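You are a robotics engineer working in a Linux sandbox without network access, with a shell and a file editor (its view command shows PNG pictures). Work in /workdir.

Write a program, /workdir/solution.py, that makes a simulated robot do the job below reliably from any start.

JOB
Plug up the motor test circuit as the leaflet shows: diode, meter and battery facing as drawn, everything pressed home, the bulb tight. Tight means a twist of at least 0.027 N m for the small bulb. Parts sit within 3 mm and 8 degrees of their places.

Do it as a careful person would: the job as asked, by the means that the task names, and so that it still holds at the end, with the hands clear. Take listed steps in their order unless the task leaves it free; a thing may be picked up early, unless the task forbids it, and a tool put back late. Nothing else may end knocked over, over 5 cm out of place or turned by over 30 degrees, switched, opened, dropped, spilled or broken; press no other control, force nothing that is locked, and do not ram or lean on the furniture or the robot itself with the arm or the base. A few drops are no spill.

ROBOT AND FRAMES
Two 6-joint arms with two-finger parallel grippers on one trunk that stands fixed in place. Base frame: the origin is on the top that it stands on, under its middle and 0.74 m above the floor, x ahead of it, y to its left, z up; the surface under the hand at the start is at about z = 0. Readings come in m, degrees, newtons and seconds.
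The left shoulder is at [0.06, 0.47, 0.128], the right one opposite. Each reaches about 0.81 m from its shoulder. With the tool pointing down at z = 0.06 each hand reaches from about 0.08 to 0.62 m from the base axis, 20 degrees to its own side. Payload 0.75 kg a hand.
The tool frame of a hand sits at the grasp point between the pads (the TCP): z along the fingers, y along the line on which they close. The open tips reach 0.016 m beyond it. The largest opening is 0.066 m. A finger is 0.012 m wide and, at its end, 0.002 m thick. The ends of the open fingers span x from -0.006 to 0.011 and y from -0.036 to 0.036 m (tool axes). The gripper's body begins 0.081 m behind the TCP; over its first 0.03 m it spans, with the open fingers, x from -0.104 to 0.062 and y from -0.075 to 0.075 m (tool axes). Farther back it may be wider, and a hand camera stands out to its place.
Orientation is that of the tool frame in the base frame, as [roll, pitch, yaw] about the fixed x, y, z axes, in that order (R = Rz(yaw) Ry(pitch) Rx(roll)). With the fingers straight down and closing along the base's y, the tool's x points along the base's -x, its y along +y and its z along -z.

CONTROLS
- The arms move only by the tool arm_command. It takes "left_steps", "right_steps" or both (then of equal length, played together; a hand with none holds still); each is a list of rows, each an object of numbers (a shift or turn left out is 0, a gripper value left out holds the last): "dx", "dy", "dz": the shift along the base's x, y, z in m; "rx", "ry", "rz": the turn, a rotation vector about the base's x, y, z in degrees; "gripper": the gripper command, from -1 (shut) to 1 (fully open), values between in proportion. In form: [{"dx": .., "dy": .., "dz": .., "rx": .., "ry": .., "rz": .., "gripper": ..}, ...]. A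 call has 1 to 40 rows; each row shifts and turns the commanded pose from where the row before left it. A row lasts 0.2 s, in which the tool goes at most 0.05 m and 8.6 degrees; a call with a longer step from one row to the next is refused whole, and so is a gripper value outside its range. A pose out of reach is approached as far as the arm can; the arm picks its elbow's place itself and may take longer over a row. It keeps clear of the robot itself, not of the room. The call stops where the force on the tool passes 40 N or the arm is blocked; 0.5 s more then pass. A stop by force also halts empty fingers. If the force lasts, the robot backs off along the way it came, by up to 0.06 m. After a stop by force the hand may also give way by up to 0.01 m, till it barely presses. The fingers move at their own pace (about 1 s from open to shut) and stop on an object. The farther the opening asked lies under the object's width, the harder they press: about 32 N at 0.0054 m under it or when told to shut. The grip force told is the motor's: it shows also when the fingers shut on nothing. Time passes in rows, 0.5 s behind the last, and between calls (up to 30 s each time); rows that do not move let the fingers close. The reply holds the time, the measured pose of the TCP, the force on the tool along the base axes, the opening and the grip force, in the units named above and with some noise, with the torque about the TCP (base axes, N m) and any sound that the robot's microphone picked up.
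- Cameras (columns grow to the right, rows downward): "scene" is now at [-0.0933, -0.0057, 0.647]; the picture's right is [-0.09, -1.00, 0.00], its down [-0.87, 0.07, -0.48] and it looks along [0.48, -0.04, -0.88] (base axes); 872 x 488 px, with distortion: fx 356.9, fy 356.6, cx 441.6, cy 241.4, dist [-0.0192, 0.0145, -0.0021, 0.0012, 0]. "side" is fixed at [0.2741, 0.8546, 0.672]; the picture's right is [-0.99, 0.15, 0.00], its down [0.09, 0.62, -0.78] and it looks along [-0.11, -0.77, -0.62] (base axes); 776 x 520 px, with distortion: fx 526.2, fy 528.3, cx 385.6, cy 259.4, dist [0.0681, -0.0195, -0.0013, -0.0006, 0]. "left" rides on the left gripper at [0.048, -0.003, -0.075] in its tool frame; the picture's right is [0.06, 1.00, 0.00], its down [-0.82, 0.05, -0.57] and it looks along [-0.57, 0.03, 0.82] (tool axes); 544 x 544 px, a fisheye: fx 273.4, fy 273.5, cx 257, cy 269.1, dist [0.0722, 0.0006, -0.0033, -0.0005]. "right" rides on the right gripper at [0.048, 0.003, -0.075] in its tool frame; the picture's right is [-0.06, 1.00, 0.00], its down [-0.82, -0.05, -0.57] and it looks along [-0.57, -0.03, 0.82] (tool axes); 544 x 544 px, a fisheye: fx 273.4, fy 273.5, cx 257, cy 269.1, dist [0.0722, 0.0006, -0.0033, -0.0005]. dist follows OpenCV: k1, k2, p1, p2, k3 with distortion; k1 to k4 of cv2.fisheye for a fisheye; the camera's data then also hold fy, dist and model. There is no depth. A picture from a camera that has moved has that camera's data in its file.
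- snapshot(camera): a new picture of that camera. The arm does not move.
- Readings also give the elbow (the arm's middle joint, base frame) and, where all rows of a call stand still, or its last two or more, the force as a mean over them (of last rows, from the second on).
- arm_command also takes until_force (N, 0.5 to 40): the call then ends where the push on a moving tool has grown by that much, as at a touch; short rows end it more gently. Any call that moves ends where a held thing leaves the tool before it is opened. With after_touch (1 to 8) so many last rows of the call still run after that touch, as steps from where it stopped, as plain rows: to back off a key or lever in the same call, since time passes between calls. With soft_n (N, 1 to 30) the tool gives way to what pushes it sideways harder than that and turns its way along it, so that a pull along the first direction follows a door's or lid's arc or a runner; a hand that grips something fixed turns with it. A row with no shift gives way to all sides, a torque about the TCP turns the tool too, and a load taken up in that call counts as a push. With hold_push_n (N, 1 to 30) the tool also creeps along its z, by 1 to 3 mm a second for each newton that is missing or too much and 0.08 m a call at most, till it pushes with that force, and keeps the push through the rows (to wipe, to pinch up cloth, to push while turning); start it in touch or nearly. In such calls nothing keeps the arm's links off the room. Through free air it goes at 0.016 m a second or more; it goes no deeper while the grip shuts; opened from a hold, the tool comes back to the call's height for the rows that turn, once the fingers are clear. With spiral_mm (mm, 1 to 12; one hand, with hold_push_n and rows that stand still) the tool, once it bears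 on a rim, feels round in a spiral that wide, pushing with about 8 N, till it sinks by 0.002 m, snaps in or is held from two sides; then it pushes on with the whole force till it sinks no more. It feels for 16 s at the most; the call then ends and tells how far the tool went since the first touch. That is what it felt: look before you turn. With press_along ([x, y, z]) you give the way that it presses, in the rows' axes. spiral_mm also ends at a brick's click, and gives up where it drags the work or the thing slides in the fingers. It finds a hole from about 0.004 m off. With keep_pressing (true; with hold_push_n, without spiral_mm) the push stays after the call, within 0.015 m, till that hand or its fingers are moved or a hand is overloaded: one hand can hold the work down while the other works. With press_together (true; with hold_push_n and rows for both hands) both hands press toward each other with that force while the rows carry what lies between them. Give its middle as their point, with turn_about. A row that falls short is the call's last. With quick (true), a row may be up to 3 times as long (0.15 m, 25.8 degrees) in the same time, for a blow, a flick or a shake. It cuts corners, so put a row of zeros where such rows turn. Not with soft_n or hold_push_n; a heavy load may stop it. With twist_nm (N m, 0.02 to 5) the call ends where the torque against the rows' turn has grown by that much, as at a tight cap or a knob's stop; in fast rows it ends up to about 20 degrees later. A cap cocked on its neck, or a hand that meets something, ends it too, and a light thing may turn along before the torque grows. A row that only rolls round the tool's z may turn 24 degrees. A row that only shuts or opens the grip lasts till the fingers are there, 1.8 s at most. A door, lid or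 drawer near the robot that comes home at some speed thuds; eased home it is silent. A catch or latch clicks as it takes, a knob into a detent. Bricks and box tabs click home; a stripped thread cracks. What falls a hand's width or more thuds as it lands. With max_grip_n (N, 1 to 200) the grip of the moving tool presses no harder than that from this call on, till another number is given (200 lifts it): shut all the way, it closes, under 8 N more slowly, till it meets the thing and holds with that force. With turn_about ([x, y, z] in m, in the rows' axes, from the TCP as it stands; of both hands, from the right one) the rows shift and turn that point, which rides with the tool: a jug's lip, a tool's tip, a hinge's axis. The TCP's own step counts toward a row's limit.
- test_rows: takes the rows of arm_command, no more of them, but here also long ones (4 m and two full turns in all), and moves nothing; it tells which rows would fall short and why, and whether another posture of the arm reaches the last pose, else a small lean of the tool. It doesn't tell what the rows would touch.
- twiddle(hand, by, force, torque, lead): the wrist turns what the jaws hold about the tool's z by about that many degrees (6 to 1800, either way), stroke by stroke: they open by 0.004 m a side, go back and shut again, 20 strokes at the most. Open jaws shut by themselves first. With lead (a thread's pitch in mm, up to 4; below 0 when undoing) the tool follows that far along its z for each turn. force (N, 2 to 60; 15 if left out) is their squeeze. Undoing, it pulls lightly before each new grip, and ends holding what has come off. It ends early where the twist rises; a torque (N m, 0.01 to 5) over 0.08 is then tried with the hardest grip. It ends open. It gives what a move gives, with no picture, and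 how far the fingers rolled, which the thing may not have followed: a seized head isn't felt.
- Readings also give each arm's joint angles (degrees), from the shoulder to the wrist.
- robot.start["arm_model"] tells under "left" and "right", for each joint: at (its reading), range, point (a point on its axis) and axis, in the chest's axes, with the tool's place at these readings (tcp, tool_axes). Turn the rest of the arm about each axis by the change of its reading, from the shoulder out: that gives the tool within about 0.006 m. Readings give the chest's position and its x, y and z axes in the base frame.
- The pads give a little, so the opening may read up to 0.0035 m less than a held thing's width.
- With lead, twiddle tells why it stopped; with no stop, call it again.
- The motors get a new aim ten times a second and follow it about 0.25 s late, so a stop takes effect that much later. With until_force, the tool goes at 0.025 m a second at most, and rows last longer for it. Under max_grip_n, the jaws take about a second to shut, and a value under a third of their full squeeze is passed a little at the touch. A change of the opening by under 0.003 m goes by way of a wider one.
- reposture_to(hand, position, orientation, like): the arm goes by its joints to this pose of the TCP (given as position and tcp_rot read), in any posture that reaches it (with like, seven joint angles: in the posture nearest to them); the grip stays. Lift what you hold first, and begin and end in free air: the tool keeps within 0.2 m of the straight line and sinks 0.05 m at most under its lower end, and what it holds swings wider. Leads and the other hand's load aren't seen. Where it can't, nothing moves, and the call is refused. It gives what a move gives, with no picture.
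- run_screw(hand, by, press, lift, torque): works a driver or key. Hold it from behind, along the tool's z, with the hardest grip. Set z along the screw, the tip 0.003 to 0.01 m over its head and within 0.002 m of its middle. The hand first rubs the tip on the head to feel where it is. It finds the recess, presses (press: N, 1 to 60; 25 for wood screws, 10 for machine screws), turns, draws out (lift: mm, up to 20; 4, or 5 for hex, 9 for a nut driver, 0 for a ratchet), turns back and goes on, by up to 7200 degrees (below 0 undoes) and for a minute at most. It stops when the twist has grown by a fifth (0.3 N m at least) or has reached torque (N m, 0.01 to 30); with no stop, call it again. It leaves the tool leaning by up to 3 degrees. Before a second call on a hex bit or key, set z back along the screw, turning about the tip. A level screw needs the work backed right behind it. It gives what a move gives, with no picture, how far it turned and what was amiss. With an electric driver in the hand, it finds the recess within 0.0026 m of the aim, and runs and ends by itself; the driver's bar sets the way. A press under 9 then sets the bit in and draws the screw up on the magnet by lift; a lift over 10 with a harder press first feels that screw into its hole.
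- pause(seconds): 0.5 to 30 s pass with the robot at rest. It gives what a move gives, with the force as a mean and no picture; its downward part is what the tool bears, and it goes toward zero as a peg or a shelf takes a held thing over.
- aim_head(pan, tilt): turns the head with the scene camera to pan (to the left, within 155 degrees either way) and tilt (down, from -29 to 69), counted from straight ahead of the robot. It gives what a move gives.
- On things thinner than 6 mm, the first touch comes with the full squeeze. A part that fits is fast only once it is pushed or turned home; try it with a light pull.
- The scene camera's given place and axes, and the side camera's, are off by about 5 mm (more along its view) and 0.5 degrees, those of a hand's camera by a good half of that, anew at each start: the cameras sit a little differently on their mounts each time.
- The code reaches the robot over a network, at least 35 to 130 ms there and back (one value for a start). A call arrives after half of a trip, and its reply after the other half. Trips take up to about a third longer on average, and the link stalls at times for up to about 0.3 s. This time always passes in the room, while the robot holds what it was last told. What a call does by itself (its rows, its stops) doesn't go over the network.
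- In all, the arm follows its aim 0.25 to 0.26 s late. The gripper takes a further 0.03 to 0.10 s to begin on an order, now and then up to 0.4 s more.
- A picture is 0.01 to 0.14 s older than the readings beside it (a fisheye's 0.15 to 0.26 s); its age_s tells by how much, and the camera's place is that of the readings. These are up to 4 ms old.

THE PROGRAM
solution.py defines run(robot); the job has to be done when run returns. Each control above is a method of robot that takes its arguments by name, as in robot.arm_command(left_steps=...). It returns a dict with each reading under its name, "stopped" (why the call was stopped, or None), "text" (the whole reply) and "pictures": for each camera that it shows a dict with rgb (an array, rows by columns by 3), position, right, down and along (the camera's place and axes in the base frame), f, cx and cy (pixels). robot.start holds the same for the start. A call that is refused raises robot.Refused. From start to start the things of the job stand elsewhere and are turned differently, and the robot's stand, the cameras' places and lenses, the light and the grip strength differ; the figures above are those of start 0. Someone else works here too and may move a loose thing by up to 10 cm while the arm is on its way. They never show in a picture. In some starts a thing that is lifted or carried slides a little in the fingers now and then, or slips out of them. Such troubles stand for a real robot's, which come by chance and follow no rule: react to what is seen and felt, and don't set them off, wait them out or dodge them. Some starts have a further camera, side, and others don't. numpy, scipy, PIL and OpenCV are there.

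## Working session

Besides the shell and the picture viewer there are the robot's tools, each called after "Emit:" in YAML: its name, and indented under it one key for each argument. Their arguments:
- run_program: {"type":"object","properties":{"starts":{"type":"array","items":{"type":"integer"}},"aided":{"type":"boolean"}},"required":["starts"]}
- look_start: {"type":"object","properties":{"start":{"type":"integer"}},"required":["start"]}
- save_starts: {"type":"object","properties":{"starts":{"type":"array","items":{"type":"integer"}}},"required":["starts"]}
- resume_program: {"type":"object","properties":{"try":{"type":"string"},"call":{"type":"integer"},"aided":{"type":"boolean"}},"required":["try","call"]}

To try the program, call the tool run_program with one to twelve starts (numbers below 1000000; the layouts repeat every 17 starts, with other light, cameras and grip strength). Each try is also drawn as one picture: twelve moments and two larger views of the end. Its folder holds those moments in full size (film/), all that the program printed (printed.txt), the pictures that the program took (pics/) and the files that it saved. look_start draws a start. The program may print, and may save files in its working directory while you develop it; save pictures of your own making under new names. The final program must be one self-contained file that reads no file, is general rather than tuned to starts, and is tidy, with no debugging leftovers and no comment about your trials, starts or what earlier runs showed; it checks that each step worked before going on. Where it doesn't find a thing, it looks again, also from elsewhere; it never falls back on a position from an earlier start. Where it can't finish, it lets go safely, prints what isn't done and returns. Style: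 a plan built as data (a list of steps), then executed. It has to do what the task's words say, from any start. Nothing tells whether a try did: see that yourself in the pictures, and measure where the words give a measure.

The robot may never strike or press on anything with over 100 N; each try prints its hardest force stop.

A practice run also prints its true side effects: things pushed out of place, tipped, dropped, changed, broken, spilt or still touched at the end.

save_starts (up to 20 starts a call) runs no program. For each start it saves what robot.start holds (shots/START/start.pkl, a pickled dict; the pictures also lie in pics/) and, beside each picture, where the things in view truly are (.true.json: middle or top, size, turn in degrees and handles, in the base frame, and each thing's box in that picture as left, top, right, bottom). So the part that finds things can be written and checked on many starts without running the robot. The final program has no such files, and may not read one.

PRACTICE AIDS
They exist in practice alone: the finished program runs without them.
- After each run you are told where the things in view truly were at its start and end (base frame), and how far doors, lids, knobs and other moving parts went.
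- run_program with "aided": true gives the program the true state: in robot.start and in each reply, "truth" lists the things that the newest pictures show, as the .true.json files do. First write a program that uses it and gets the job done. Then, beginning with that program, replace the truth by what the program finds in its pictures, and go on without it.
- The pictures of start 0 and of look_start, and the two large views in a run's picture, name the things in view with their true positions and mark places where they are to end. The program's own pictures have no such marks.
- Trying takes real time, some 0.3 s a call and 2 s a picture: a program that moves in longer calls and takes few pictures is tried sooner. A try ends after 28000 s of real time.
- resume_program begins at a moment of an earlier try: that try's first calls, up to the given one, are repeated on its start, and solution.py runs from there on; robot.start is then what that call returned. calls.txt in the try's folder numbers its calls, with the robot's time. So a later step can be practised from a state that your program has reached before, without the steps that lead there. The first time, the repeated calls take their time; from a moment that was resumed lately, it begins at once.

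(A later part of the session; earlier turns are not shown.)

```bash
cd /workdir/dev; cat src/40_vision*
```

```text
# ---------------------------------------------------------------- pictures

# Means of log(red / green), log(blue / green) and log(brightness / the board's), then the
# spreads in saturation, in hue and in brightness.
COLOURS = {
    "black": ((0.015, -0.01, -1.14), (0.08, 0.025, 0.23)),
    "white": ((0.005, -0.01, -0.03), (0.05, 0.02, 0.27)),
    "steel": ((0.005, -0.01, -0.45), (0.1, 0.04, 0.36)),
    "brass": ((0.12, -0.33, -0.52), (0.08, 0.03, 0.36)),
    "cream": ((0.03, -0.12, -0.17), (0.04, 0.018, 0.26)),
    "blue": ((-0.3, 0.36, -0.85), (0.16, 0.04, 0.26)),
    "purple": ((0.21, 0.42, -0.8), (0.13, 0.04, 0.3)),
    "green": ((-0.44, -0.33, -0.75), (0.15, 0.06, 0.24)),
    "lime": ((-0.55, -0.46, -0.58), (0.11, 0.035, 0.22)),
    "teal": ((-0.47, 0.0, -0.65), (0.16, 0.05, 0.24)),
    "yellow": ((0.18, -0.82, -0.58), (0.18, 0.04, 0.25)),
    "red": ((0.68, -0.06, -0.96), (0.18, 0.06, 0.3)),
    "orange": ((0.54, -0.39, -0.6), (0.13, 0.04, 0.24)),
    "label": ((0.49, -0.38, -0.54), (0.28, 0.07, 0.3)),
}


def tones(rgb):
    red, green, blue = np.log(np.moveaxis(rgb, -1, 0) + 0.07)
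    return np.stack([red - green, blue - green, np.log(rgb.mean(-1) + 0.07)], -1)


def density(tone, colour):
    mean, spread = (np.float32(v) for v in COLOURS[colour])
    c, s = unit(mean[:2])
    squares = np.sum(((tone - mean) @ np.float32([[c, -s, 0], [s, c, 0], [0, 0, 1]]) / spread) ** 2, -1)
    return (1 + squares / 8) ** -5.5 / (14 * spread.prod())


def commonness(tone, around):
    """How common each pixel's colour is among the pixels around."""
    low, step, count = np.array([-1.1, -1.3, -2.2]), np.array([0.04, 0.04, 0.06]), 56
    cells = np.clip((tone - low) / step, 0, count - 1).astype(int) @ [count * count, count, 1]
    tally = np.bincount(cells[around], minlength=count ** 3).reshape((count,) * 3).astype(np.float32)
    return np.float32(gaussian_filter(tally, 0.7).ravel()[cells] / max(around.sum(), 1) / step.prod() + 0.3)


def colour_odds(tone, usual, colour):
    return np.float32(np.minimum(np.log(density(tone, colour) / usual + 0.05), 3))


def sample(image, places):
    """The image's values at these (column, row) places."""
    rows = np.float32(places).reshape(len(places), -1, 2)
    return cv2.remap(image, rows, None, cv2.INTER_LINEAR).reshape(places.shape[:-1] + image.shape[2:])


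class View:
    """A picture, the pose of its camera and the solids that may be in the way of it."""

    def __init__(self, picture, camera, white, blockers=(), slack=0.7 * MM):
        self.rgb, self.camera, self.white = picture["rgb"], camera, np.float32(white)
        self.blockers, self.slack = blockers, slack
        self.focus = np.array([picture["f"], picture.get("fy", picture["f"])])
        self.centre = np.array([picture["cx"], picture["cy"]])
        self.bend = np.r_[picture.get("dist", ()), np.zeros(5)]
        self.fisheye = picture.get("model") == "fisheye"

    @property
    def eye(self):
        return self.camera[:3, 3]

    def pixels(self, points, camera=None):
        x, y, z = np.moveaxis(apply(inverse(self.camera if camera is None else camera), points), -1, 0)
        k = self.bend
        if self.fisheye:
            radius = np.maximum(np.hypot(x, y), 1e-9)
            off = np.arctan2(radius, z)
            gain = off * np.polyval([k[3], k[2], k[1], k[0], 1], off * off) / radius
            u, v = x * gain, y * gain
        else:
            x, y = x / np.maximum(z, 1e-3), y / np.maximum(z, 1e-3)
            square = x * x + y * y
            gain = np.polyval([k[4], k[1], k[0], 1], square)
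            u = x * gain + 2 * k[2] * x * y + k[3] * (square + 2 * x * x)
            v = y * gain + 2 * k[3] * x * y + k[2] * (square + 2 * y * y)
        return np.stack([u, v], -1) * self.focus + self.centre

    def shows(self, points, margin=1.0 * MM):
        """Whether the points lie in the picture with nothing known in front of them."""
        pixels = self.pixels(points)
        free = np.all((pixels > 3) & (pixels < np.array(self.rgb.shape[1::-1]) - 4), -1)
        free &= unit(points - self.eye) @ self.camera[:3, 2] > np.cos((53 if self.fisheye else 60) * DEG)
        for solid in self.blockers:
            free &= solid.hits(self.eye, points, margin).min(-1) > 1
        return free

    def colours(self, points):
        """The colours seen at a grid of points, the board's white being 1."""
        return cv2.remap(self.rgb, self.pixels(points).astype(np.float32), None, cv2.INTER_CUBIC) / self.white

    def grid_shows(self, points, stride, margin=2 * MM):
        free = self.shows(points[stride // 2::stride, stride // 2::stride], margin).astype(np.uint8)
        return cv2.resize(free, points.shape[1::-1], interpolation=cv2.INTER_NEAREST) > 0


def placed(view, camera):
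    other = copy.copy(view)
    other.camera = camera
    other.blockers = [solid.at(camera @ inverse(view.camera)) for solid in view.blockers]
    return other


class Patch:
    """The part of a view round a point, as a plain camera aimed at that point would show it."""
    PITCH = 0.33 * MM

    def __init__(self, view, point, radius):
        self.view = view
        self.frame = pose(axes_from(point - view.eye, view.camera[:3, 1]), view.eye)
        depth = np.linalg.norm(point - view.eye)
        self.focus = depth / self.PITCH
        self.half = int((radius + 22 * MM) / self.PITCH)
        steps = np.arange(-self.half, self.half + 1) * self.PITCH
        across, down = np.meshgrid(steps, steps)
        points = apply(self.frame, np.stack([across, down, np.full_like(down, depth)], -1))
        rgb = view.colours(points)
        self.light = cv2.GaussianBlur(rgb ** 2.2, (0, 0), 0.7)
        self.free = view.grid_shows(points, 5)
        self.tone = tones(cv2.GaussianBlur(rgb, (0, 0), 1.0))
        self.usual = commonness(self.tone, self.free & (np.hypot(across, down) > radius + 3 * MM))
        self.known = {}

    def odds(self, colour):
        """For each pixel, the log odds that it shows this colour and not the surroundings."""
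        if colour not in self.known:
            self.known[colour] = colour_odds(self.tone, self.usual, colour) * self.free
        return self.known[colour]

    @cached_property
    def edge_odds(self):
        """For eight directions, one image under the other: the log odds of an edge near each pixel."""
        light = cv2.GaussianBlur(self.light, (0, 0), 0.8)
        gx, gy = (cv2.Sobel(light, cv2.CV_32F, *order, scale=0.25) for order in ((1, 0), (0, 1)))
        slope = np.sqrt(np.sum(gx * gx + gy * gy, -1))
        way = 0.5 * np.arctan2(2 * np.sum(gx * gy, -1), np.sum(gx * gx - gy * gy, -1))
        here = np.indices(slope.shape)[::-1].transpose(1, 2, 0)
        step = np.stack([np.cos(way), np.sin(way)], -1)
        peak = (slope >= sample(slope, here + step)) & (slope > sample(slope, here - step))
        contrast = slope / (2.6 * light.mean(-1) + 0.05)
        strength = peak * contrast ** 2 / (contrast ** 2 + 0.1 ** 2)
        near = [cv2.GaussianBlur(np.float32(strength * np.cos(way - k * np.pi / 8) ** 12), (0, 0), 2.6) for k in range(8)]
        return np.vstack([np.log(0.3 + 5 * np.minimum(6.5 * n, 1)) * self.free for n in near])

    def blobs(self, kind):
        """For each pixel, how much of the part's chief colours lies round it."""
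        odds = np.maximum.reduce([self.odds(colour) for colour in kind.chief_colours])
        return cv2.GaussianBlur(np.clip(odds, -1, 2), (0, 0), kind.girth / 3 / self.PITCH)

    def pixels(self, local):
        return local[..., :2] * (float(self.focus) / local[..., 2:]) + self.half


# ---------------------------------------------------------------- measuring a part

def quick_scores(body, patches, rotations, places, moves=np.zeros((1, 3)), edges=True, stride=1):
    """How well the body agrees with the pictures, for many poses and many shifts of each."""
    points, _, piece, _ = (a[::stride] for a in body.skin)
    colours = body.colours[piece]
    scores = np.zeros((len(rotations), len(moves)), np.float32)
    for patch in patches:
        toward = np.einsum("nji,nj->ni", rotations, patch.view.eye - places) - body.middle
        sight = np.argmax(toward @ SIGHTS.T, 1)
        local = inverse(patch.frame)
        turned, origins = np.float32(local[:3, :3] @ rotations).transpose(0, 2, 1), np.float32(apply(local, places))
        slides = np.float32(patch.pixels(origins.mean(0) + moves @ local[:3, :3].T) - patch.pixels(origins.mean(0)))
        pixels = patch.pixels(np.float32(points) @ turned + origins[:, None])
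        areas = 0.06 * stride * body.exposure[sight, ::stride]
        layers = [(patch.odds(c), pixels[:, colours == c], areas[:, colours == c]) for c in set(colours)]
        if edges:
            sketch = body.sketches[sight]
            pixels = patch.pixels(sketch[..., :3] @ turned + origins[:, None])
            out = sketch[..., 3:6] @ turned
            pixels[..., 1] += np.round(np.arctan2(out[..., 1], out[..., 0]) * 8 / np.pi) % 8 * len(patch.free)
            layers.append((patch.edge_odds, pixels, sketch[..., 6]))
        for image, pixels, weights in layers:
            for i, slide in enumerate(slides):
                scores[:, i] += np.einsum("ij,ij->i", sample(image, pixels + slide), weights)
    return scores / len(patches)


class Outline:
    """The edges that a body in a given pose shows in a patch, and the edges found near them."""

    def __init__(self, body, place, patch, offset, reach):
        self.patch = patch
        outline = body.outline(apply(inverse(place), patch.view.eye))
        shown = patch.view.shows(apply(place, outline[0]))
        self.points, out, self.rim, self.length, self.colour = (a[shown] for a in outline)
        if shown.any():
            self.search(place, out, offset, reach)

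    def search(self, place, out, offset, reach):
        patch = self.patch
        local = inverse(patch.frame) @ place
        self.start = patch.pixels(apply(local, self.points)) + offset
        along = patch.pixels(apply(local, self.points + 0.3 * MM * out)) + offset - self.start
        self.normal = unit(along)
        steps = np.arange(-reach - 2, reach + 3)
        lines = self.start[:, None] + steps[:, None] * self.normal[:, None]
        side = self.normal[:, None, ::-1] * [1, -1]
        light = sum(sample(patch.light, lines + k * side) for k in (-1.5, 0, 1.5)) / 3
        slope = np.linalg.norm(light[:, 2:] - light[:, :-2], axis=-1)
        before, here, after = slope[:, :-2], slope[:, 1:-1], slope[:, 2:]
        peak = (here >= before) & (here > after)
        self.places = steps[2:-2] + peak * (before - after) / np.minimum(2 * (before - 2 * here + after), -1e-9)
        contrast = here / (2.6 * light[:, 2:-2].mean(-1) + 0.05)
        self.strength = peak * contrast ** 2 / (contrast ** 2 + np.where(self.rim, 0.12, 0.08)[:, None] ** 2)
        for colour in set(self.colour):
            these = self.colour == colour
            chance = 1 / (1 + np.exp(-sample(patch.odds(colour), lines[these])))
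            inside, outside = chance[:, :-4], chance[:, 4:]
            fitting = np.where(self.rim[these, None], (0.15 + inside) * (1.3 - outside), inside * outside)
            self.strength[these] *= np.minimum(fitting, 1) if colour not in ("steel", "label") else 0.3 + 0.5 * fitting

    def misses(self, place, offset):
        """How far each edge found lies from the body's edge, in pixels, and the body's points."""
        seen = apply(inverse(self.patch.frame) @ place, self.points)
        now = np.sum((self.patch.pixels(seen) + offset - self.start) * self.normal, 1)
        return self.places - now[:, None], seen

    def pull(self, place, offset, blur, pivot):
        """Rows of the least squares problem in a shift and a turn about the pivot."""
        misses, seen = self.misses(place, offset)
        weights = self.strength * np.exp(-0.5 * (misses / blur) ** 2)
        total = weights.sum(1)
        target = (weights * misses).sum(1) / (total + 1e-9)
        gradient = np.c_[self.normal, -np.sum(self.normal * seen[:, :2], 1) / seen[:, 2]]
        gradient = (gradient * self.patch.focus / seen[:, 2:]) @ self.patch.frame[:3, :3].T
        rows = np.c_[gradient, np.cross(apply(place, self.points) - pivot, gradient), self.normal]
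        return rows, target, total / (total + 0.15) * self.length * np.where(self.rim, 1, 0.5) / (blur ** 2 * 2)

    def support(self, place, offset):
        """The log odds that these edges are there, and the share of the outline that was found."""
        misses, _ = self.misses(place, offset)
        found = np.max(self.strength * np.exp(-0.5 * (misses / 1.3) ** 2), 1)
        floor = np.where(self.rim & ~np.isin(self.colour, ("steel", "label")), 0.25, 0.6)
        rim = self.length * self.rim
        return self.length @ np.log(floor + 5 * found), rim @ np.minimum(found / 0.3, 1), rim.sum()


@dataclass
class Fit:
    """A pose, the log odds of it by the pictures, and the share of the outline that they show there."""
    place: np.ndarray
    score: float = -np.inf
    share: float = 0.0

    @property
    def merit(self):
        return self.score + 250 * self.share


LOOSE = np.diag(np.r_[[1 / (8 * MM)] * 3, [1 / (25 * DEG)] * 3] ** 2)
COARSE = ((14, (6, 5, 4)), (9, (3.5, 3, 2.2)))
FINE = ((6, (2.2, 1.8, 1.4)), (4, (1.2, 1.0, 1.0)))


def fit_edges(kind, patches, place, stages=COARSE + FINE, belief=None):
    """Draws a pose onto the edges in the pictures.  A belief is a pose and its firmness."""
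    body = kind.body
    expected, firmness = belief or (place, LOOSE)
    offsets = np.zeros((len(patches), 2))
    size = 6 + offsets.size
    outlines = []
    for reach, blurs in stages:
        outlines = [(i, Outline(body, place, patch, offsets[i], reach)) for i, patch in enumerate(patches)]
        outlines = [(i, outline) for i, outline in outlines if len(outline.points)]
        for blur in blurs:
            pivot = apply(place, kind.core)
            error = np.r_[apply(expected, kind.core) - pivot, turn_vector(expected @ inverse(place))]
            normal, right = np.zeros((size, size)), np.zeros(size)
            normal[:6, :6], right[:6] = firmness, firmness @ error
            for i, patch in enumerate(patches):
                own = [6 + 2 * i, 7 + 2 * i]
                normal[own, own] = (Patch.PITCH / patch.view.slack) ** 2
                right[own] = -normal[own, own] * offsets[i]
            for i, outline in outlines:
                rows, target, weight = outline.pull(place, offsets[i], blur, pivot)
                own = np.r_[:6, 6 + 2 * i, 7 + 2 * i]
                normal[np.ix_(own, own)] += rows.T * weight @ rows
                right[own] += rows.T * weight @ target
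            step = np.linalg.solve(normal, right)
            place = shift(pivot) @ nudge(step[:6]) @ shift(-pivot) @ place
            offsets += step[6:].reshape(-1, 2)
    if not outlines:
        return Fit(place)
    odds, found, length = np.sum([outline.support(place, offsets[i]) for i, outline in outlines], 0)
    strain = sum(np.sum((o * Patch.PITCH / p.view.slack) ** 2) for o, p in zip(offsets, patches))
    colours = quick_scores(body, patches, place[None, :3, :3], place[None, :3, 3], edges=False)[0, 0]
    return Fit(place, (odds - 2 * strain) / len(patches) + colours, found / max(length, 1))


def alike(kind, a, b, limit):
    """Whether two rotations differ by less than the limit, but for the part's symmetry."""
    if not kind.symmetry:
        return a[:3, 2] @ b[:3, 2] > np.cos(limit)
    return any(angle(a, b[:3, :3] @ turn(2 * np.pi * i / kind.symmetry * Z)) < limit for i in range(kind.symmetry))


def floors_near(ground, point):
    """The heights of the surfaces that a part near this point may lie on."""
    spots = point * [1, 1, 0] + lattice([-0.015, 0, 0.015], [-0.015, 0, 0.015], [0])
    return {round(1 - ground.hits(spot + Z, spot[None]).min(), 3) for spot in spots}


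def best_shifts(kind, patches, rotations, places, moves):
    scores = quick_scores(kind.body, patches, rotations, places, moves, stride=3)
    return rotations, places + moves[scores.argmax(1)], scores.max(1)


def distinct(kind, rotations, places, scores, count):
    starts = []
    for i in np.argsort(-scores):
        if not any(alike(kind, rotations[i], start, 24 * DEG) for start in starts):
            starts.append(pose(rotations[i], places[i]))
        if len(starts) == count:
            break
    return starts


def firmness(frame, shifts, turns):
    """The firmness of a belief with these spreads, in mm and degrees, along the axes of a frame."""
    axes = np.kron(np.eye(2), frame[:3, :3])
    return axes @ np.diag(1 / np.r_[np.multiply(shifts, MM), np.multiply(turns, DEG)] ** 2) @ axes.T


class Search:
    """The search for the pose of a part that lies on the ground near a point, in any attitude."""

    def __init__(self, kind, views, point, ground):
        self.kind, self.point, self.ground = kind, point, ground.near(point, 0.08)
        self.patches = [Patch(view, point, kind.reach) for view in views]

    def resting_poses(self, steps):
        """For each way in which the part can lie flat: its rotation, best place and score."""
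        kind, found = self.kind, []
        lowest = np.min(kind.body.corners @ kind.resting[:, 2].T, 0)
        for floor in floors_near(self.ground, self.point):
            places = np.c_[self.point[:2] - (kind.resting @ kind.core)[:, :2], floor - lowest]
            found.append(best_shifts(kind, self.patches, kind.resting, places, lattice(steps, steps, [0])))
        return [np.concatenate(column) for column in zip(*found)]

    def leaning_poses(self, steps):
        """The same for the likeliest of all other attitudes, round the spot that has most of the part's colour."""
        kind, points = self.kind, self.point + lattice(steps, steps, steps)
        colour = sum(sample(p.blobs(kind), p.pixels(apply(inverse(p.frame), points))) for p in self.patches)
        blob = points[np.argmax(colour - 100 * (self.ground.gaps(points) < 3 * MM))]
        rotations, places = kind.attitudes, blob - kind.attitudes @ kind.core
        for keep, step in ((500, 3.5 * MM), (150, 2.5 * MM), (None, 1.2 * MM)):
            moves = step * (lattice(*[[-1, 0, 1]] * 3) if len(rotations) < 600 else np.r_[np.eye(3), -np.eye(3), [0 * Z]])
            rotations, places, scores = best_shifts(kind, self.patches, rotations, places, moves)
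            best = np.argsort(-scores)[:keep]
            rotations, places, scores = rotations[best], places[best], scores[best]
        return rotations, places, scores

    def grounded_score(self, fit):
        """The score of a fit, less a penalty if the part would sink into the ground or float above it."""
        gap = self.ground.gaps(apply(fit.place, self.kind.body.cloud)).min()
        return fit.score - min(1.2 * max(abs(gap) / MM - 2, 0) ** 2, 60)

    def settled(self, fit):
        """The fit with the part flat on the ground, if the pictures allow that."""
        kind, ups = self.kind, self.kind.resting[:, 2]
        rolls = not kind.symmetry and abs(fit.place[2, 2]) < 0.3
        up = unit(fit.place[2, :3] * [1, 1, 0]) if rolls else ups[np.argmax(ups @ fit.place[2, :3])]
        core = apply(fit.place, kind.core)
        flat = shift(core) @ pose(turn(np.cross(fit.place[:3, :3] @ up, Z))) @ shift(-core) @ fit.place
        gap = min((apply(flat, kind.body.corners)[:, 2].min() - floor for floor in floors_near(self.ground, core)), key=abs)
        if up @ fit.place[2, :3] < np.cos(14 * DEG) or abs(gap) > 7 * MM:
            return fit
        flat = shift(-gap * Z) @ flat
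        level = fit_edges(kind, self.patches, flat, COARSE[1:] + FINE, (flat, firmness(np.eye(4), (8, 8, 0.25), (0.3, 0.3, 25))))
        level.score += 20
        return max(fit, level, key=lambda f: f.score)

    def best(self):
        kind, steps = self.kind, np.arange(-12, 13, 2) * MM
        starts = distinct(kind, *self.resting_poses(steps), 6) + distinct(kind, *self.leaning_poses(steps), 6)
        fits = [fit_edges(kind, self.patches, start, COARSE[1:] + FINE) for start in starts]
        first = max(fits, key=self.grounded_score).place @ shift(kind.core)
        quarters = [about(axis, k * 90 * DEG) for axis in np.eye(3) for k in (1, 2, 3)]
        fits += [fit_edges(kind, self.patches, first @ quarter @ shift(-kind.core)) for quarter in quarters
                 if not alike(kind, np.eye(4), quarter, DEG)]
        best = max(map(self.settled, sorted(fits, key=self.grounded_score)[-6:]), key=self.grounded_score)
        return Fit(best.place, self.grounded_score(best), best.share)


def refit(kind, views, place, firm):
    """The fit of a part that is believed, so firmly, to be in this pose."""
    patches = [Patch(view, apply(place, kind.core), kind.reach) for view in views]
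    return fit_edges(kind, patches, place, belief=(place, firm))


def swivelled(place, pivot, most):
    """The pose turned both ways about the pivot's y axis, in steps of six degrees."""
    return pivot @ about(Y, np.arange(-most, most + 1, 6) * DEG) @ inverse(pivot) @ place


def search_slid(kind, view, tool, place):
    """The best fit of a held part, supposing that it has slid and turned between the fingers since it had this pose."""
    patches = [Patch(view, apply(place, kind.core), kind.reach + 8 * MM)]
    pivot = place @ about(X, np.pi / 2) if kind is PROPELLER else tool @ shift(TIP - 6 * MM * Z)
    poses, steps = swivelled(place, pivot, 60), np.arange(-12, 13, 2) * MM
    found = best_shifts(kind, patches, poses[:, :3, :3], poses[:, :3, 3], lattice(steps, [0], steps) @ pivot[:3, :3].T)
    starts = [place, pose(place[:3, :3], found[1][len(poses) // 2]), *distinct(kind, *found, 2)]
    fits = [fit_edges(kind, patches, start, belief=(start, firmness(pivot, (3, 1, 3), (2, 6, 2)))) for start in starts]
    return max(fits, key=lambda fit: fit.merit - 1.5 * angle(fit.place, place) / DEG)


def search_offered(kind, own, view, tool, place):
    """The fit of a part that the other hand's own view shows in this pose.

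    The arms may be some millimetres at odds, and the part may be more turned in that hand than its own view tells.
    """
    core, steps = apply(place, kind.core), np.arange(-10, 11) * MM
    patch, poses = Patch(view, core, kind.reach), swivelled(place, pose(tool[:3, :3], core), 36)
    moves = lattice(steps, steps, [0]) @ patch.frame[:3, :3].T
    scores = quick_scores(kind.body, [patch], poses[:, :3, :3], poses[:, :3, 3], moves)

    def fitted(start, move, swivel):
        views = [placed(own, shift(move) @ own.camera), view]
        return refit(kind, views, shift(move) @ start, firmness(tool, [2.5] * 3, (1, swivel, 1)))

    i, j = np.unravel_index(scores.argmax(), scores.shape)
    turned = fitted(poses[i], moves[j], 5)
    fit = max(fitted(place, 0 * Z, 1), fitted(place, moves[scores[len(poses) // 2].argmax()], 1), key=lambda fit: fit.merit)
    return turned if turned.merit > fit.merit + 40 else fit
```

```bash
cd /workdir/dev; cat src/50_arm* src/55_calib*
```

```text
# ---------------------------------------------------------------- the arms

UPPER_ARM, FOREARM, WRIST, BEND = 0.30585, 0.3, 0.1999, 11.227 * DEG
ELBOW_RADIUS, WRIST_RADIUS = 62 * MM, 35 * MM
LOWEST = np.array([-170, -95, 28, -168, 15, -168]) * DEG
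HIGHEST = np.array([170, 67, 160, 168, 120, 168]) * DEG
# How far the command must lead each joint to overcome its friction; then, for each metre of
# lever that the arm's weight has on the joint, how much that lead grows and how far the joint sags.
PLAY = np.array([0.13, 0.55, 0.4, 0.12, 0.17, 0.18]) * DEG
BINDING = np.array([0, 0.9, 0, 0, 0, 0]) * DEG
SAG = np.array([0, 2.2, 1.4, 6.0, 1.15, 0]) * DEG
# How far the robot eases the command off after a push.
GIVE = 7 * MM
FULL_ROLL = 162 * DEG
STILL = [{"dx": 0}]


def given_camera(picture):
    return pose(axes_from(picture["along"], np.array(picture["down"])), picture["position"])


class Arm:
    """The geometry of an arm with its calibration, and its state as last read."""

    def __init__(self, hand, start):
        self.hand, self.side = hand, 1 if hand == "right" else -1
        self.shoulder = np.array([0.06, -0.47 * self.side, 0.128])
        self.base, self.offsets = np.eye(4), np.zeros(6)
        self.mount = inverse(self.given_tool(start)) @ given_camera(start["pictures"][hand])
        self.eye, self.white = self.mount, np.full(3, 200.0)
        self.q = self.aim = self.solve(self.given_tool(start))
        self.load, self.grasp, self.mishaps = None, None, []
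        self.read(start)

    def given_tool(self, reply):
        rotation = Rotation.from_euler("xyz", reply[self.hand + "_tcp_rot"], degrees=True)
        return pose(rotation.as_matrix(), reply[self.hand + "_position"])

    def read(self, reply):
        self.q = self.solve(self.given_tool(reply))
        self.aim = self.q + np.clip(self.aim - self.q, -self.play(self.q), self.play(self.q))
        self.opening = reply[self.hand + "_opening"]

    def links(self, q):
        """The poses of upper arm, forearm and tool in the robot's base frame."""
        q = np.moveaxis(q, -1, 0)
        upper = shift(self.shoulder) @ about(Z, self.side * q[0]) @ about(Y, q[1] + BEND)
        fore = upper @ shift(UPPER_ARM * Z) @ about(Y, q[2] - BEND)
        wrist = fore @ shift(FOREARM * Z) @ about(Z, self.side * q[3]) @ about(Y, q[4]) @ about(Z, self.side * q[5])
        return upper, fore, wrist @ shift(WRIST * Z)

    def solve(self, tools):
        """The joint angles for these tool poses in the robot's base frame."""
        x, y, z = np.moveaxis(tools[..., :3, 3] - WRIST * tools[..., :3, 2] - self.shoulder, -1, 0)
        heading = np.arctan2(y, x)
        bend = np.arccos(np.clip((x * x + y * y + z * z - UPPER_ARM ** 2 - FOREARM ** 2) / (2 * UPPER_ARM * FOREARM), -1, 1))
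        lean = np.arctan2(np.hypot(x, y), z) - np.arctan2(FOREARM * np.sin(bend), UPPER_ARM + FOREARM * np.cos(bend))
        w = about(Y, -lean - bend) @ about(Z, -heading) @ tools
        return np.stack([self.side * heading, lean - BEND, bend + BEND, self.side * np.arctan2(w[..., 1, 2], w[..., 0, 2]),
                         np.arccos(np.clip(w[..., 2, 2], -1, 1)), self.side * np.arctan2(w[..., 2, 1], -w[..., 2, 0])], -1)

    def tool_at(self, q):
        return self.base @ self.links(q + self.offsets)[2]

    def joints_for(self, tools):
        return self.solve(inverse(self.base) @ tools) - self.offsets

    @property
    def tool(self):
        return self.tool_at(self.q)

    def elbow(self, q):
        """The middle of the elbow's bulge, which lies behind the joint."""
        heading, lean = np.moveaxis((q + self.offsets)[..., :2] * [self.side, 1], -1, 0)
        way = np.stack([np.sin(lean) * np.cos(heading), np.sin(lean) * np.sin(heading), np.cos(lean)], -1)
        return apply(self.base, self.shoulder + UPPER_ARM * np.cos(BEND) * way)

    def strain(self, tools):
        """A cost that grows as these poses near the joints' limits, the shoulder, the wall or an earlier mishap."""
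        q = self.joints_for(tools)
        palm = apply(tools, PALM.corners[:24]) - apply(self.base, self.shoulder)
        shoulder = np.linalg.norm(np.maximum(palm, [-1, -1, 0.037]) - 0.037 * Z, axis=-1).min(-1) - 0.106
        wall = np.minimum(self.elbow(q)[..., 1] - ELBOW_RADIUS, (tools @ shift(-WRIST * Z))[..., 1, 3] - WRIST_RADIUS) - WALL
        room = np.minimum(q - LOWEST, HIGHEST - q) / (np.array([20, 10, 20, 20, 15, 15]) * DEG)
        room = np.concatenate([room, np.stack([shoulder, shoulder, wall - 14 * MM], -1) / 0.035], -1)
        mishaps = sum((distance(tools, tool) < 25 * MM) & (angle(tools, tool) < 25 * DEG) for tool in self.mishaps)
        return np.where(room.min(-1) > 0, np.sum(np.maximum(1 - room, 0) ** 2, -1) + 2 * mishaps, np.inf)

    def cloud(self, q):
        """Points on the elbow, the forearm, the hand and its load at each of these joint angles."""
        _, fore, tool = (self.base @ link for link in self.links(q + self.offsets))
        points = [hand_cloud(self.opening)[::4]] + ([apply(self.load.place, self.load.kind.body.corners[::3])] if self.load else [])
        elbow = self.elbow(q)[..., None, :] + ELBOW_RADIUS * np.r_[np.eye(3), -np.eye(3)]
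        return np.concatenate([elbow, apply(fore, LIMB.cloud[::2]), apply(tool, np.vstack(points))], -2)

    def solid(self, q, loaded=True):
        upper, fore, tool = (self.base @ link for link in self.links(q + self.offsets))
        load = [self.load.kind.body.at(tool @ self.load.place)] if self.load and loaded else []
        return joined([LIMB.at(upper), LIMB.at(fore), hand_solid(self.opening).at(tool), *load])

    def levers(self, q):
        _, fore, tool = self.links(q + 1e-5 * np.eye(7, 6))
        heights = tool[:, 2, 3] - 0.12 * tool[:, 2, 2] + 0.8 * fore[:, 2, 3]
        return (heights[6] - heights[:6]) / 1e-5

    def play(self, q):
        return PLAY + BINDING * np.abs(self.levers(q))

    def command(self, aim):
        """The commanded pose under which the joints sag to the aim."""
        return self.links(aim - SAG * self.levers(aim))[2]

    def slacken(self, rise=0.0):
        """Notes that the robot has made the measured pose the commanded one, and then given way upward."""
        self.aim = self.solve(shift(rise * Z) @ self.links(self.q)[2]) + SAG * self.levers(self.q)

    def rows_to(self, aim):
        a, b = self.command(self.aim), self.command(aim)
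        count = int(max(distance(a, b) / 0.049, angle(a, b) / (8.5 * DEG))) + 1
        step = np.r_[b[:3, 3] - a[:3, 3], turn_vector(b @ inverse(a)) / DEG] / count
        self.aim = aim
        return [dict(zip(("dx", "dy", "dz", "rx", "ry", "rz"), step.tolist())) for _ in range(count)]

    def rows_along(self, path):
        """Rows that take the joints along a path; each joint is led by its play."""
        rows = []
        for last, q in zip([self.q, *path], path):
            rows += self.rows_to(q + np.where(np.abs(q - last) > 0.02 * DEG, np.sign(q - last) * self.play(q), self.aim - last))
        return rows


def eased(count):
    """Shares of a way for so many rows, with a gentle start and end."""
    steps = np.r_[0.5, np.ones(count), 0.5, 0.2]
    return np.cumsum(steps) / steps.sum()


class Rig:
    """The robot's controls, in terms of the bench frame; it counts the parts heard to snap home and not to pop out."""

    def __init__(self, robot):
        self.robot = robot
        self.arms = [Arm(hand, robot.start) for hand in HANDS]
        self.snaps = 0

    def other(self, arm):
        return self.arms[arm is self.arms[0]]

    def call(self, control, **arguments):
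        try:
            reply = getattr(self.robot, control)(**arguments)
        except self.robot.Refused as refusal:
            raise Setback(f"{control} was refused: {refusal}") from refusal
        for arm in self.arms:
            arm.read(reply)
        self.snaps += reply.get("heard", "").count("snap") - reply.get("heard", "").count("pop")
        return reply

    def play(self, arm, rows, **options):
        for first in range(0, len(rows), 40):
            reply = self.call("arm_command", **{arm.hand + "_steps": rows[first:first + 40]}, **options)
            if reply["stopped"] or "out of reach" in reply["text"]:
                arm.slacken()
                raise Setback(f"the {arm.hand} arm was stopped: {reply['stopped'] or 'out of reach'}")
        return reply

    def run_along(self, arm, path):
        rows = arm.rows_along(path)
        lead = arm.aim - path[-1]
        self.play(arm, rows)
        arm.aim = arm.q + lead

    def follow(self, arm, corners):
        """Moves the joints in straight lines through these joint angles, slowing down at each."""
        shares = np.linspace(0, 1, 9)[1:]
        fine = np.vstack([arm.q] + [a + shares[:, None] * (b - a) for a, b in zip([arm.q, *corners], corners)])
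        tools = arm.tool_at(fine)
        rows = np.array([max(distance(a, b) / 0.045, angle(a, b) / (8 * DEG)) for a, b in zip(tools, tools[1:])])
        rows = np.r_[0, np.cumsum(rows + 0.3 * np.isin(np.arange(len(rows)) % 8, (0, 7)))]
        self.run_along(arm, np.array([np.interp(eased(int(rows[-1])) * rows[-1], rows, joint) for joint in fine.T]).T)

    def glide(self, arm, goal, pace=15 * MM):
        """Moves the tool in a straight line, by about the pace in each row."""
        start = arm.tool
        rows = max(distance(start, goal) / pace, angle(start, goal) / (6 * DEG))
        tools = np.array([between(start, goal, share) for share in (eased(int(rows)) if rows > 0.7 else [1])])
        path = arm.joints_for(tools)
        if np.abs(np.diff([arm.q, *path], axis=0)).max() > 40 * DEG or path[:, 2].min() < BEND + DEG:
            raise Setback(f"the {arm.hand} arm cannot go there in a straight line")
        self.run_along(arm, path)

    def approach(self, arm, goal, way, distances=(12 * MM, 4 * MM, 0), within=MM):
        """Comes up to a pose along a direction, in stages of which each mends the error of the last."""
        stages = [(short, 0) for short in distances[:-1]] + [(distances[-1], within * k) for k in (1, 1, 1.2, 1.5, 2, 2.5)]
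        for short, tolerance in stages:
            aim = shift(-short * way) @ goal
            self.glide(arm, aim, 10 * MM)
            miss = (aim - arm.tool)[:3, 3]
            if np.linalg.norm(miss - 0.55 * (miss @ way) * way) < tolerance:
                return
            if miss @ way > 8.5 * MM or np.linalg.norm(miss) > 16 * MM:
                break
        raise Setback(f"the {arm.hand} hand is held up")

    def bear_down(self, arm, push, rows=STILL * 12, **options):
        """Plays the rows while the tool is lowered until it pushes with this force."""
        reply = self.call("arm_command", **{arm.hand + "_steps": rows}, hold_push_n=push,
                          press_along=[0, 0, -1], **options)
        arm.slacken(GIVE if reply["stopped"] else 0)
        return reply

    def feel_in(self, arm, push, depth, width):
        """Lowers a held part, feels for its hole unless it sinks by the depth, pushes it in and eases off.

        A part that bears on a rim skids as the joints give; it then starts anew as far to the other side.
        """
        top = arm.tool
        self.bear_down(arm, 2, STILL * 8)
        went = (arm.tool - top)[:3, 3]
        skid = went * [1, 1, 0] * (np.hypot(*went[:2]) > 2.2 * MM)
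        if skid.any():
            self.glide(arm, shift(9 * MM * Z) @ arm.tool)
            self.approach(arm, shift(-0.7 * skid) @ top, -Z, (4 * MM, 0), 1.3 * MM)
        if -went[2] > depth and not skid.any():
            reply = self.bear_down(arm, push)
        else:
            reply = self.bear_down(arm, push, STILL, spiral_mm=width)
        if not reply["stopped"]:
            self.call("arm_command", **{arm.hand + "_steps": STILL * 6}, soft_n=2)
            arm.slacken()

    def wipe(self, arm, move):
        """Lowers the tool to a light touch and keeps that up over a level move."""
        row = dict(zip(("dx", "dy"), (move @ arm.base[:3, :2] / 8).tolist()))
        self.bear_down(arm, 2, STILL * 10 + [row] * 8 + STILL)

    def wind(self, arm, sense, twist):
        """Rolls the wrist to its end, clockwise for sense 1; tells how far it got and whether the twist stopped it."""
        start = arm.side * arm.q[5]
        count = int((FULL_ROLL - sense * start) / (10 * DEG))
        row = dict(zip(("rx", "ry", "rz"), (10 * sense * arm.command(arm.aim)[:3, 2]).tolist()))
        reply = self.bear_down(arm, 1.5, [row] * count + STILL, twist_nm=twist)
        return arm.side * arm.q[5] - start, "torque" in (reply["stopped"] or "")

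    def spread(self, arm, opening):
        rows = [{"gripper": float(np.clip(2 * opening / WIDEST - 1, -1, 1))}]
        if all(self.call("arm_command", **{arm.hand + "_steps": rows})["stopped"] for _ in range(3)):
            raise Setback(f"the {arm.hand} fingers are held up")

    def shut(self, arm, force):
        """Takes the strain off the joints, so that the hand will not creep, and shuts the fingers."""
        self.play(arm, arm.rows_to(arm.q) + [{"gripper": -1}], max_grip_n=force)

    def look(self, arm, slack=0.7 * MM):
        """A view from the camera of this hand."""
        picture = self.robot.snapshot(camera=arm.hand)["pictures"][arm.hand]
        other = self.other(arm)
        blockers = [finger_solid(arm.opening).at(arm.tool), other.solid(other.q, loaded=False)]
        return View(picture, arm.tool @ arm.eye, arm.white, blockers, slack)


# ---------------------------------------------------------------- calibration

RINGS = (SOCKETS.reshape(-1, 1, 3) + [9.5 * MM * Y, -9.5 * MM * Y]).reshape(-1, 3)
LANDMARKS = np.vstack([RINGS, (BLOCKS[:, None] + [9.5 * MM * Y, -9.5 * MM * Y]).reshape(-1, 3)])
# How far a camera may truly be from where the calibrated arm puts it.
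WOBBLE = np.r_[[0.5 * MM] * 3, [0.12 * DEG] * 3]


def level_grid(centre, half_length, half_width, pitch):
    """Points on a level rectangle: x along the rows and y along the columns."""
    xs, ys = (np.arange(-round(half / pitch), round(half / pitch) + 1) * pitch for half in (half_length, half_width))
    return lattice(xs, ys, [0]).reshape(len(xs), len(ys), 3) + centre


def drawing(points):
    """The print of the board and the holes of the blocks at these points, black being 1."""
    x, y = np.abs(points[..., 0]) / MM, np.abs(points[..., 1]) / MM
    row, socket = np.minimum(x, np.abs(x - 56)), np.abs(np.abs(y - 72) - 36)
    gaps = [np.hypot(row, socket - 9.5) - 4.1, np.maximum.reduce([row - 0.7, 9.5 - socket, y - 142]),
            np.maximum(np.abs(y - 142) - 0.7, x - 56),
            np.hypot(np.abs(np.abs(points[..., 0] / MM - 20) - 35) - 35, np.abs(np.abs(y - 275) - 45) - 9.5) - 2.2]
    return np.float32(np.clip(0.5 - np.min(gaps, 0), 0, 1))


def ink(view, points):
    """How much darker than its surroundings the picture is at each point of a level grid."""
    grey = np.float32(view.colours(points)[..., :2].mean(-1))
    size = 2 * round(6 * MM / np.linalg.norm(points[1, 0] - points[0, 0])) + 1
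    paper = cv2.morphologyEx(cv2.GaussianBlur(grey, (0, 0), 1), cv2.MORPH_CLOSE,
                             cv2.getStructuringElement(cv2.MORPH_ELLIPSE, (size, size)))
    return np.float32(np.clip((1 - grey / np.maximum(paper, 0.01)) / 0.3, 0, 1) * (paper > 0.45 * np.percentile(paper, 90)))


def best_match(image, pattern, method):
    """The shift of the pattern from the image's middle in rows and columns, and how well it matches there."""
    scores = cv2.matchTemplate(image, pattern, method)
    i, j = np.unravel_index(scores.argmax(), scores.shape)
    if not (0 < i < scores.shape[0] - 1 and 0 < j < scores.shape[1] - 1):
        return np.zeros(2), 0.0
    fine = [(a - c) / min(2 * (a - 2 * b + c), -1e-9) for a, b, c in (scores[i - 1:i + 2, j], scores[i, j - 1:j + 2])]
    return np.add([i, j], fine) - np.array(scores.shape) // 2, scores[i, j]


def find_board(view):
    """The bench frame, from a view with its camera in the robot's frame: a white oblong on a dark mat."""
    inside = np.abs(level_grid(0 * Z, 0.106, 0.166, 2 * MM)[..., :2]) < [0.09, 0.15]
    found = []
    for yaw in np.arange(-24, 25, 2) * DEG:
        frame = shift([0.33, 0, 0]) @ about(Z, yaw)
        points = apply(frame, level_grid(BOARD_TOP * Z, 0.34, 0.46, 2 * MM).reshape(-1, 3)).reshape(341, -1, 3)
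        move, score = best_match(np.float32(view.colours(points).min(-1)), np.float32(inside.all(-1)), cv2.TM_CCOEFF_NORMED)
        found.append((score, frame @ shift([*move * 2 * MM, 0])))
    score, frame = max(found, key=lambda item: item[0])
    return frame if score > 0.55 else None


def board_white(view):
    points = level_grid(BOARD_TOP * Z, 0.08, 0.14, 0.01).reshape(-1, 3)
    return sample(view.rgb, view.pixels(points[view.shows(points)]))


def spot_landmarks(view, reach):
    """The landmarks that the view shows within the reach of where they should be, and their pixels."""
    pitch, found = 0.5 * MM, []
    for point in LANDMARKS[np.linalg.norm(LANDMARKS - view.eye, axis=1) < 0.3]:
        half = 7 * MM if point[2] == RINGS[0, 2] else 5 * MM
        if view.shows(level_grid(point, half, half, half).reshape(-1, 3)).all():
            move, score = best_match(ink(view, level_grid(point, half + reach, half + reach, pitch)),
                                     drawing(level_grid(point, half, half, pitch)), cv2.TM_CCOEFF_NORMED)
            if score > 0.8:
                found.append(np.r_[point, view.pixels(point + [*move * pitch, 0])])
    found = np.reshape(found, (-1, 5))
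    return found[:, :3], found[:, 3:]


def registered(view, reaches, doubt):
    """The view with its camera put where the landmarks show it to be, and those landmarks."""
    better = view
    for reach in reaches:
        points, pixels = spot_landmarks(better, reach)

        def misses(vector):
            return np.r_[(view.pixels(points, view.camera @ nudge(vector)) - pixels).ravel() / 0.3, vector / doubt]
        better = placed(view, view.camera @ nudge(least_squares(misses, np.zeros(6), loss="soft_l1", x_scale=doubt).x))
    good = np.linalg.norm(better.pixels(points) - pixels, axis=1) < 1.0
    return better, points[good], pixels[good]


def roughly_registered(view):
    """The view with its camera shifted so that the print of the whole board falls into place."""
    seen, meant = ink(view, level_grid(BOARD_TOP * Z, 0.14, 0.2, MM)), drawing(level_grid(BOARD_TOP * Z, 0.09, 0.15, MM))
    move, _ = best_match(cv2.GaussianBlur(seen, (0, 0), 2.5), cv2.GaussianBlur(meant, (0, 0), 2.5), cv2.TM_CCORR)
    return placed(view, shift([*-move * MM, 0]) @ view.camera)


def spot_fingertips(arm, views):
    """The outer corners of the open fingertips in the tool's frame, and their pixels."""
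    view = placed(views[0], arm.eye)
    view.rgb = np.max([v.rgb for v in views], 0)
    points, pixels = [], []
    for side in (-1, 1):
        corner = TIP + TIP_WIDTH / 2 * X + side * arm.opening / 2 * Y
        grid = level_grid(corner, 9 * MM, 9 * MM, 0.2 * MM)[:, ::side]
        light = view.colours(grid).mean(-1) ** 2.2
        i, j = np.indices((41, 41)) - 20
        wedge = np.float32(np.clip(np.maximum(-j, i + 0.2 * j) / 2 + 0.5, 0, 1))
        move, score = best_match(np.float32(np.minimum(light, 0.5)), wedge, cv2.TM_CCOEFF_NORMED)
        if score > 0.8:
            points.append(corner)
            pixels.append(view.pixels(corner + 0.2 * MM * np.array([move[0], side * move[1], 0])))
    return np.reshape(points, (-1, 3)), np.reshape(pixels, (-1, 2))


class Calibration:
    """Fits an arm's stand, the offsets of its joints and the mount of its camera to what that sees."""
    DOUBT = np.r_[0.012, 0.012, 0.0015, [0.005] * 3, 0.04, 0.015, 0.015, [0.04] * 3, [3 * MM] * 3, [0.005] * 3]

    def __init__(self, arm, stand):
        self.arm, self.stand = arm, stand
        self.values, self.sightings = np.zeros(len(self.DOUBT)), []
        self.adopt(self.values)

    def adopt(self, values):
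        arm = self.arm
        arm.base = self.stand @ shift(arm.shoulder) @ nudge(values[:6]) @ shift(-arm.shoulder)
        arm.offsets, arm.eye = values[6:12], arm.mount @ nudge(values[12:])

    def add(self, q, view, points, pixels):
        """Takes in landmarks seen at these joint angles, or, with none, points of the hand itself."""
        if len(points):
            slopes = np.array([(view.pixels(points, view.camera @ nudge(step)) - view.pixels(points)).ravel()
                               for step in np.diag(WOBBLE * (q is not None))])
            weights = inverse(np.linalg.cholesky(slopes.T @ slopes + 0.4 ** 2 * np.eye(pixels.size)))
            self.sightings.append((q, view, points, pixels, weights))
            self.values = least_squares(self.misses, self.values, x_scale=self.DOUBT, method="lm", ftol=1e-3).x
            self.adopt(self.values)

    def misses(self, values):
        self.adopt(values)
        misses = [values / self.DOUBT]
        for q, view, points, pixels, weights in self.sightings:
            camera = self.arm.eye if q is None else self.arm.tool_at(q) @ self.arm.eye
            misses.append(weights @ (view.pixels(points, camera) - pixels).ravel())
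        return np.concatenate(misses)
```

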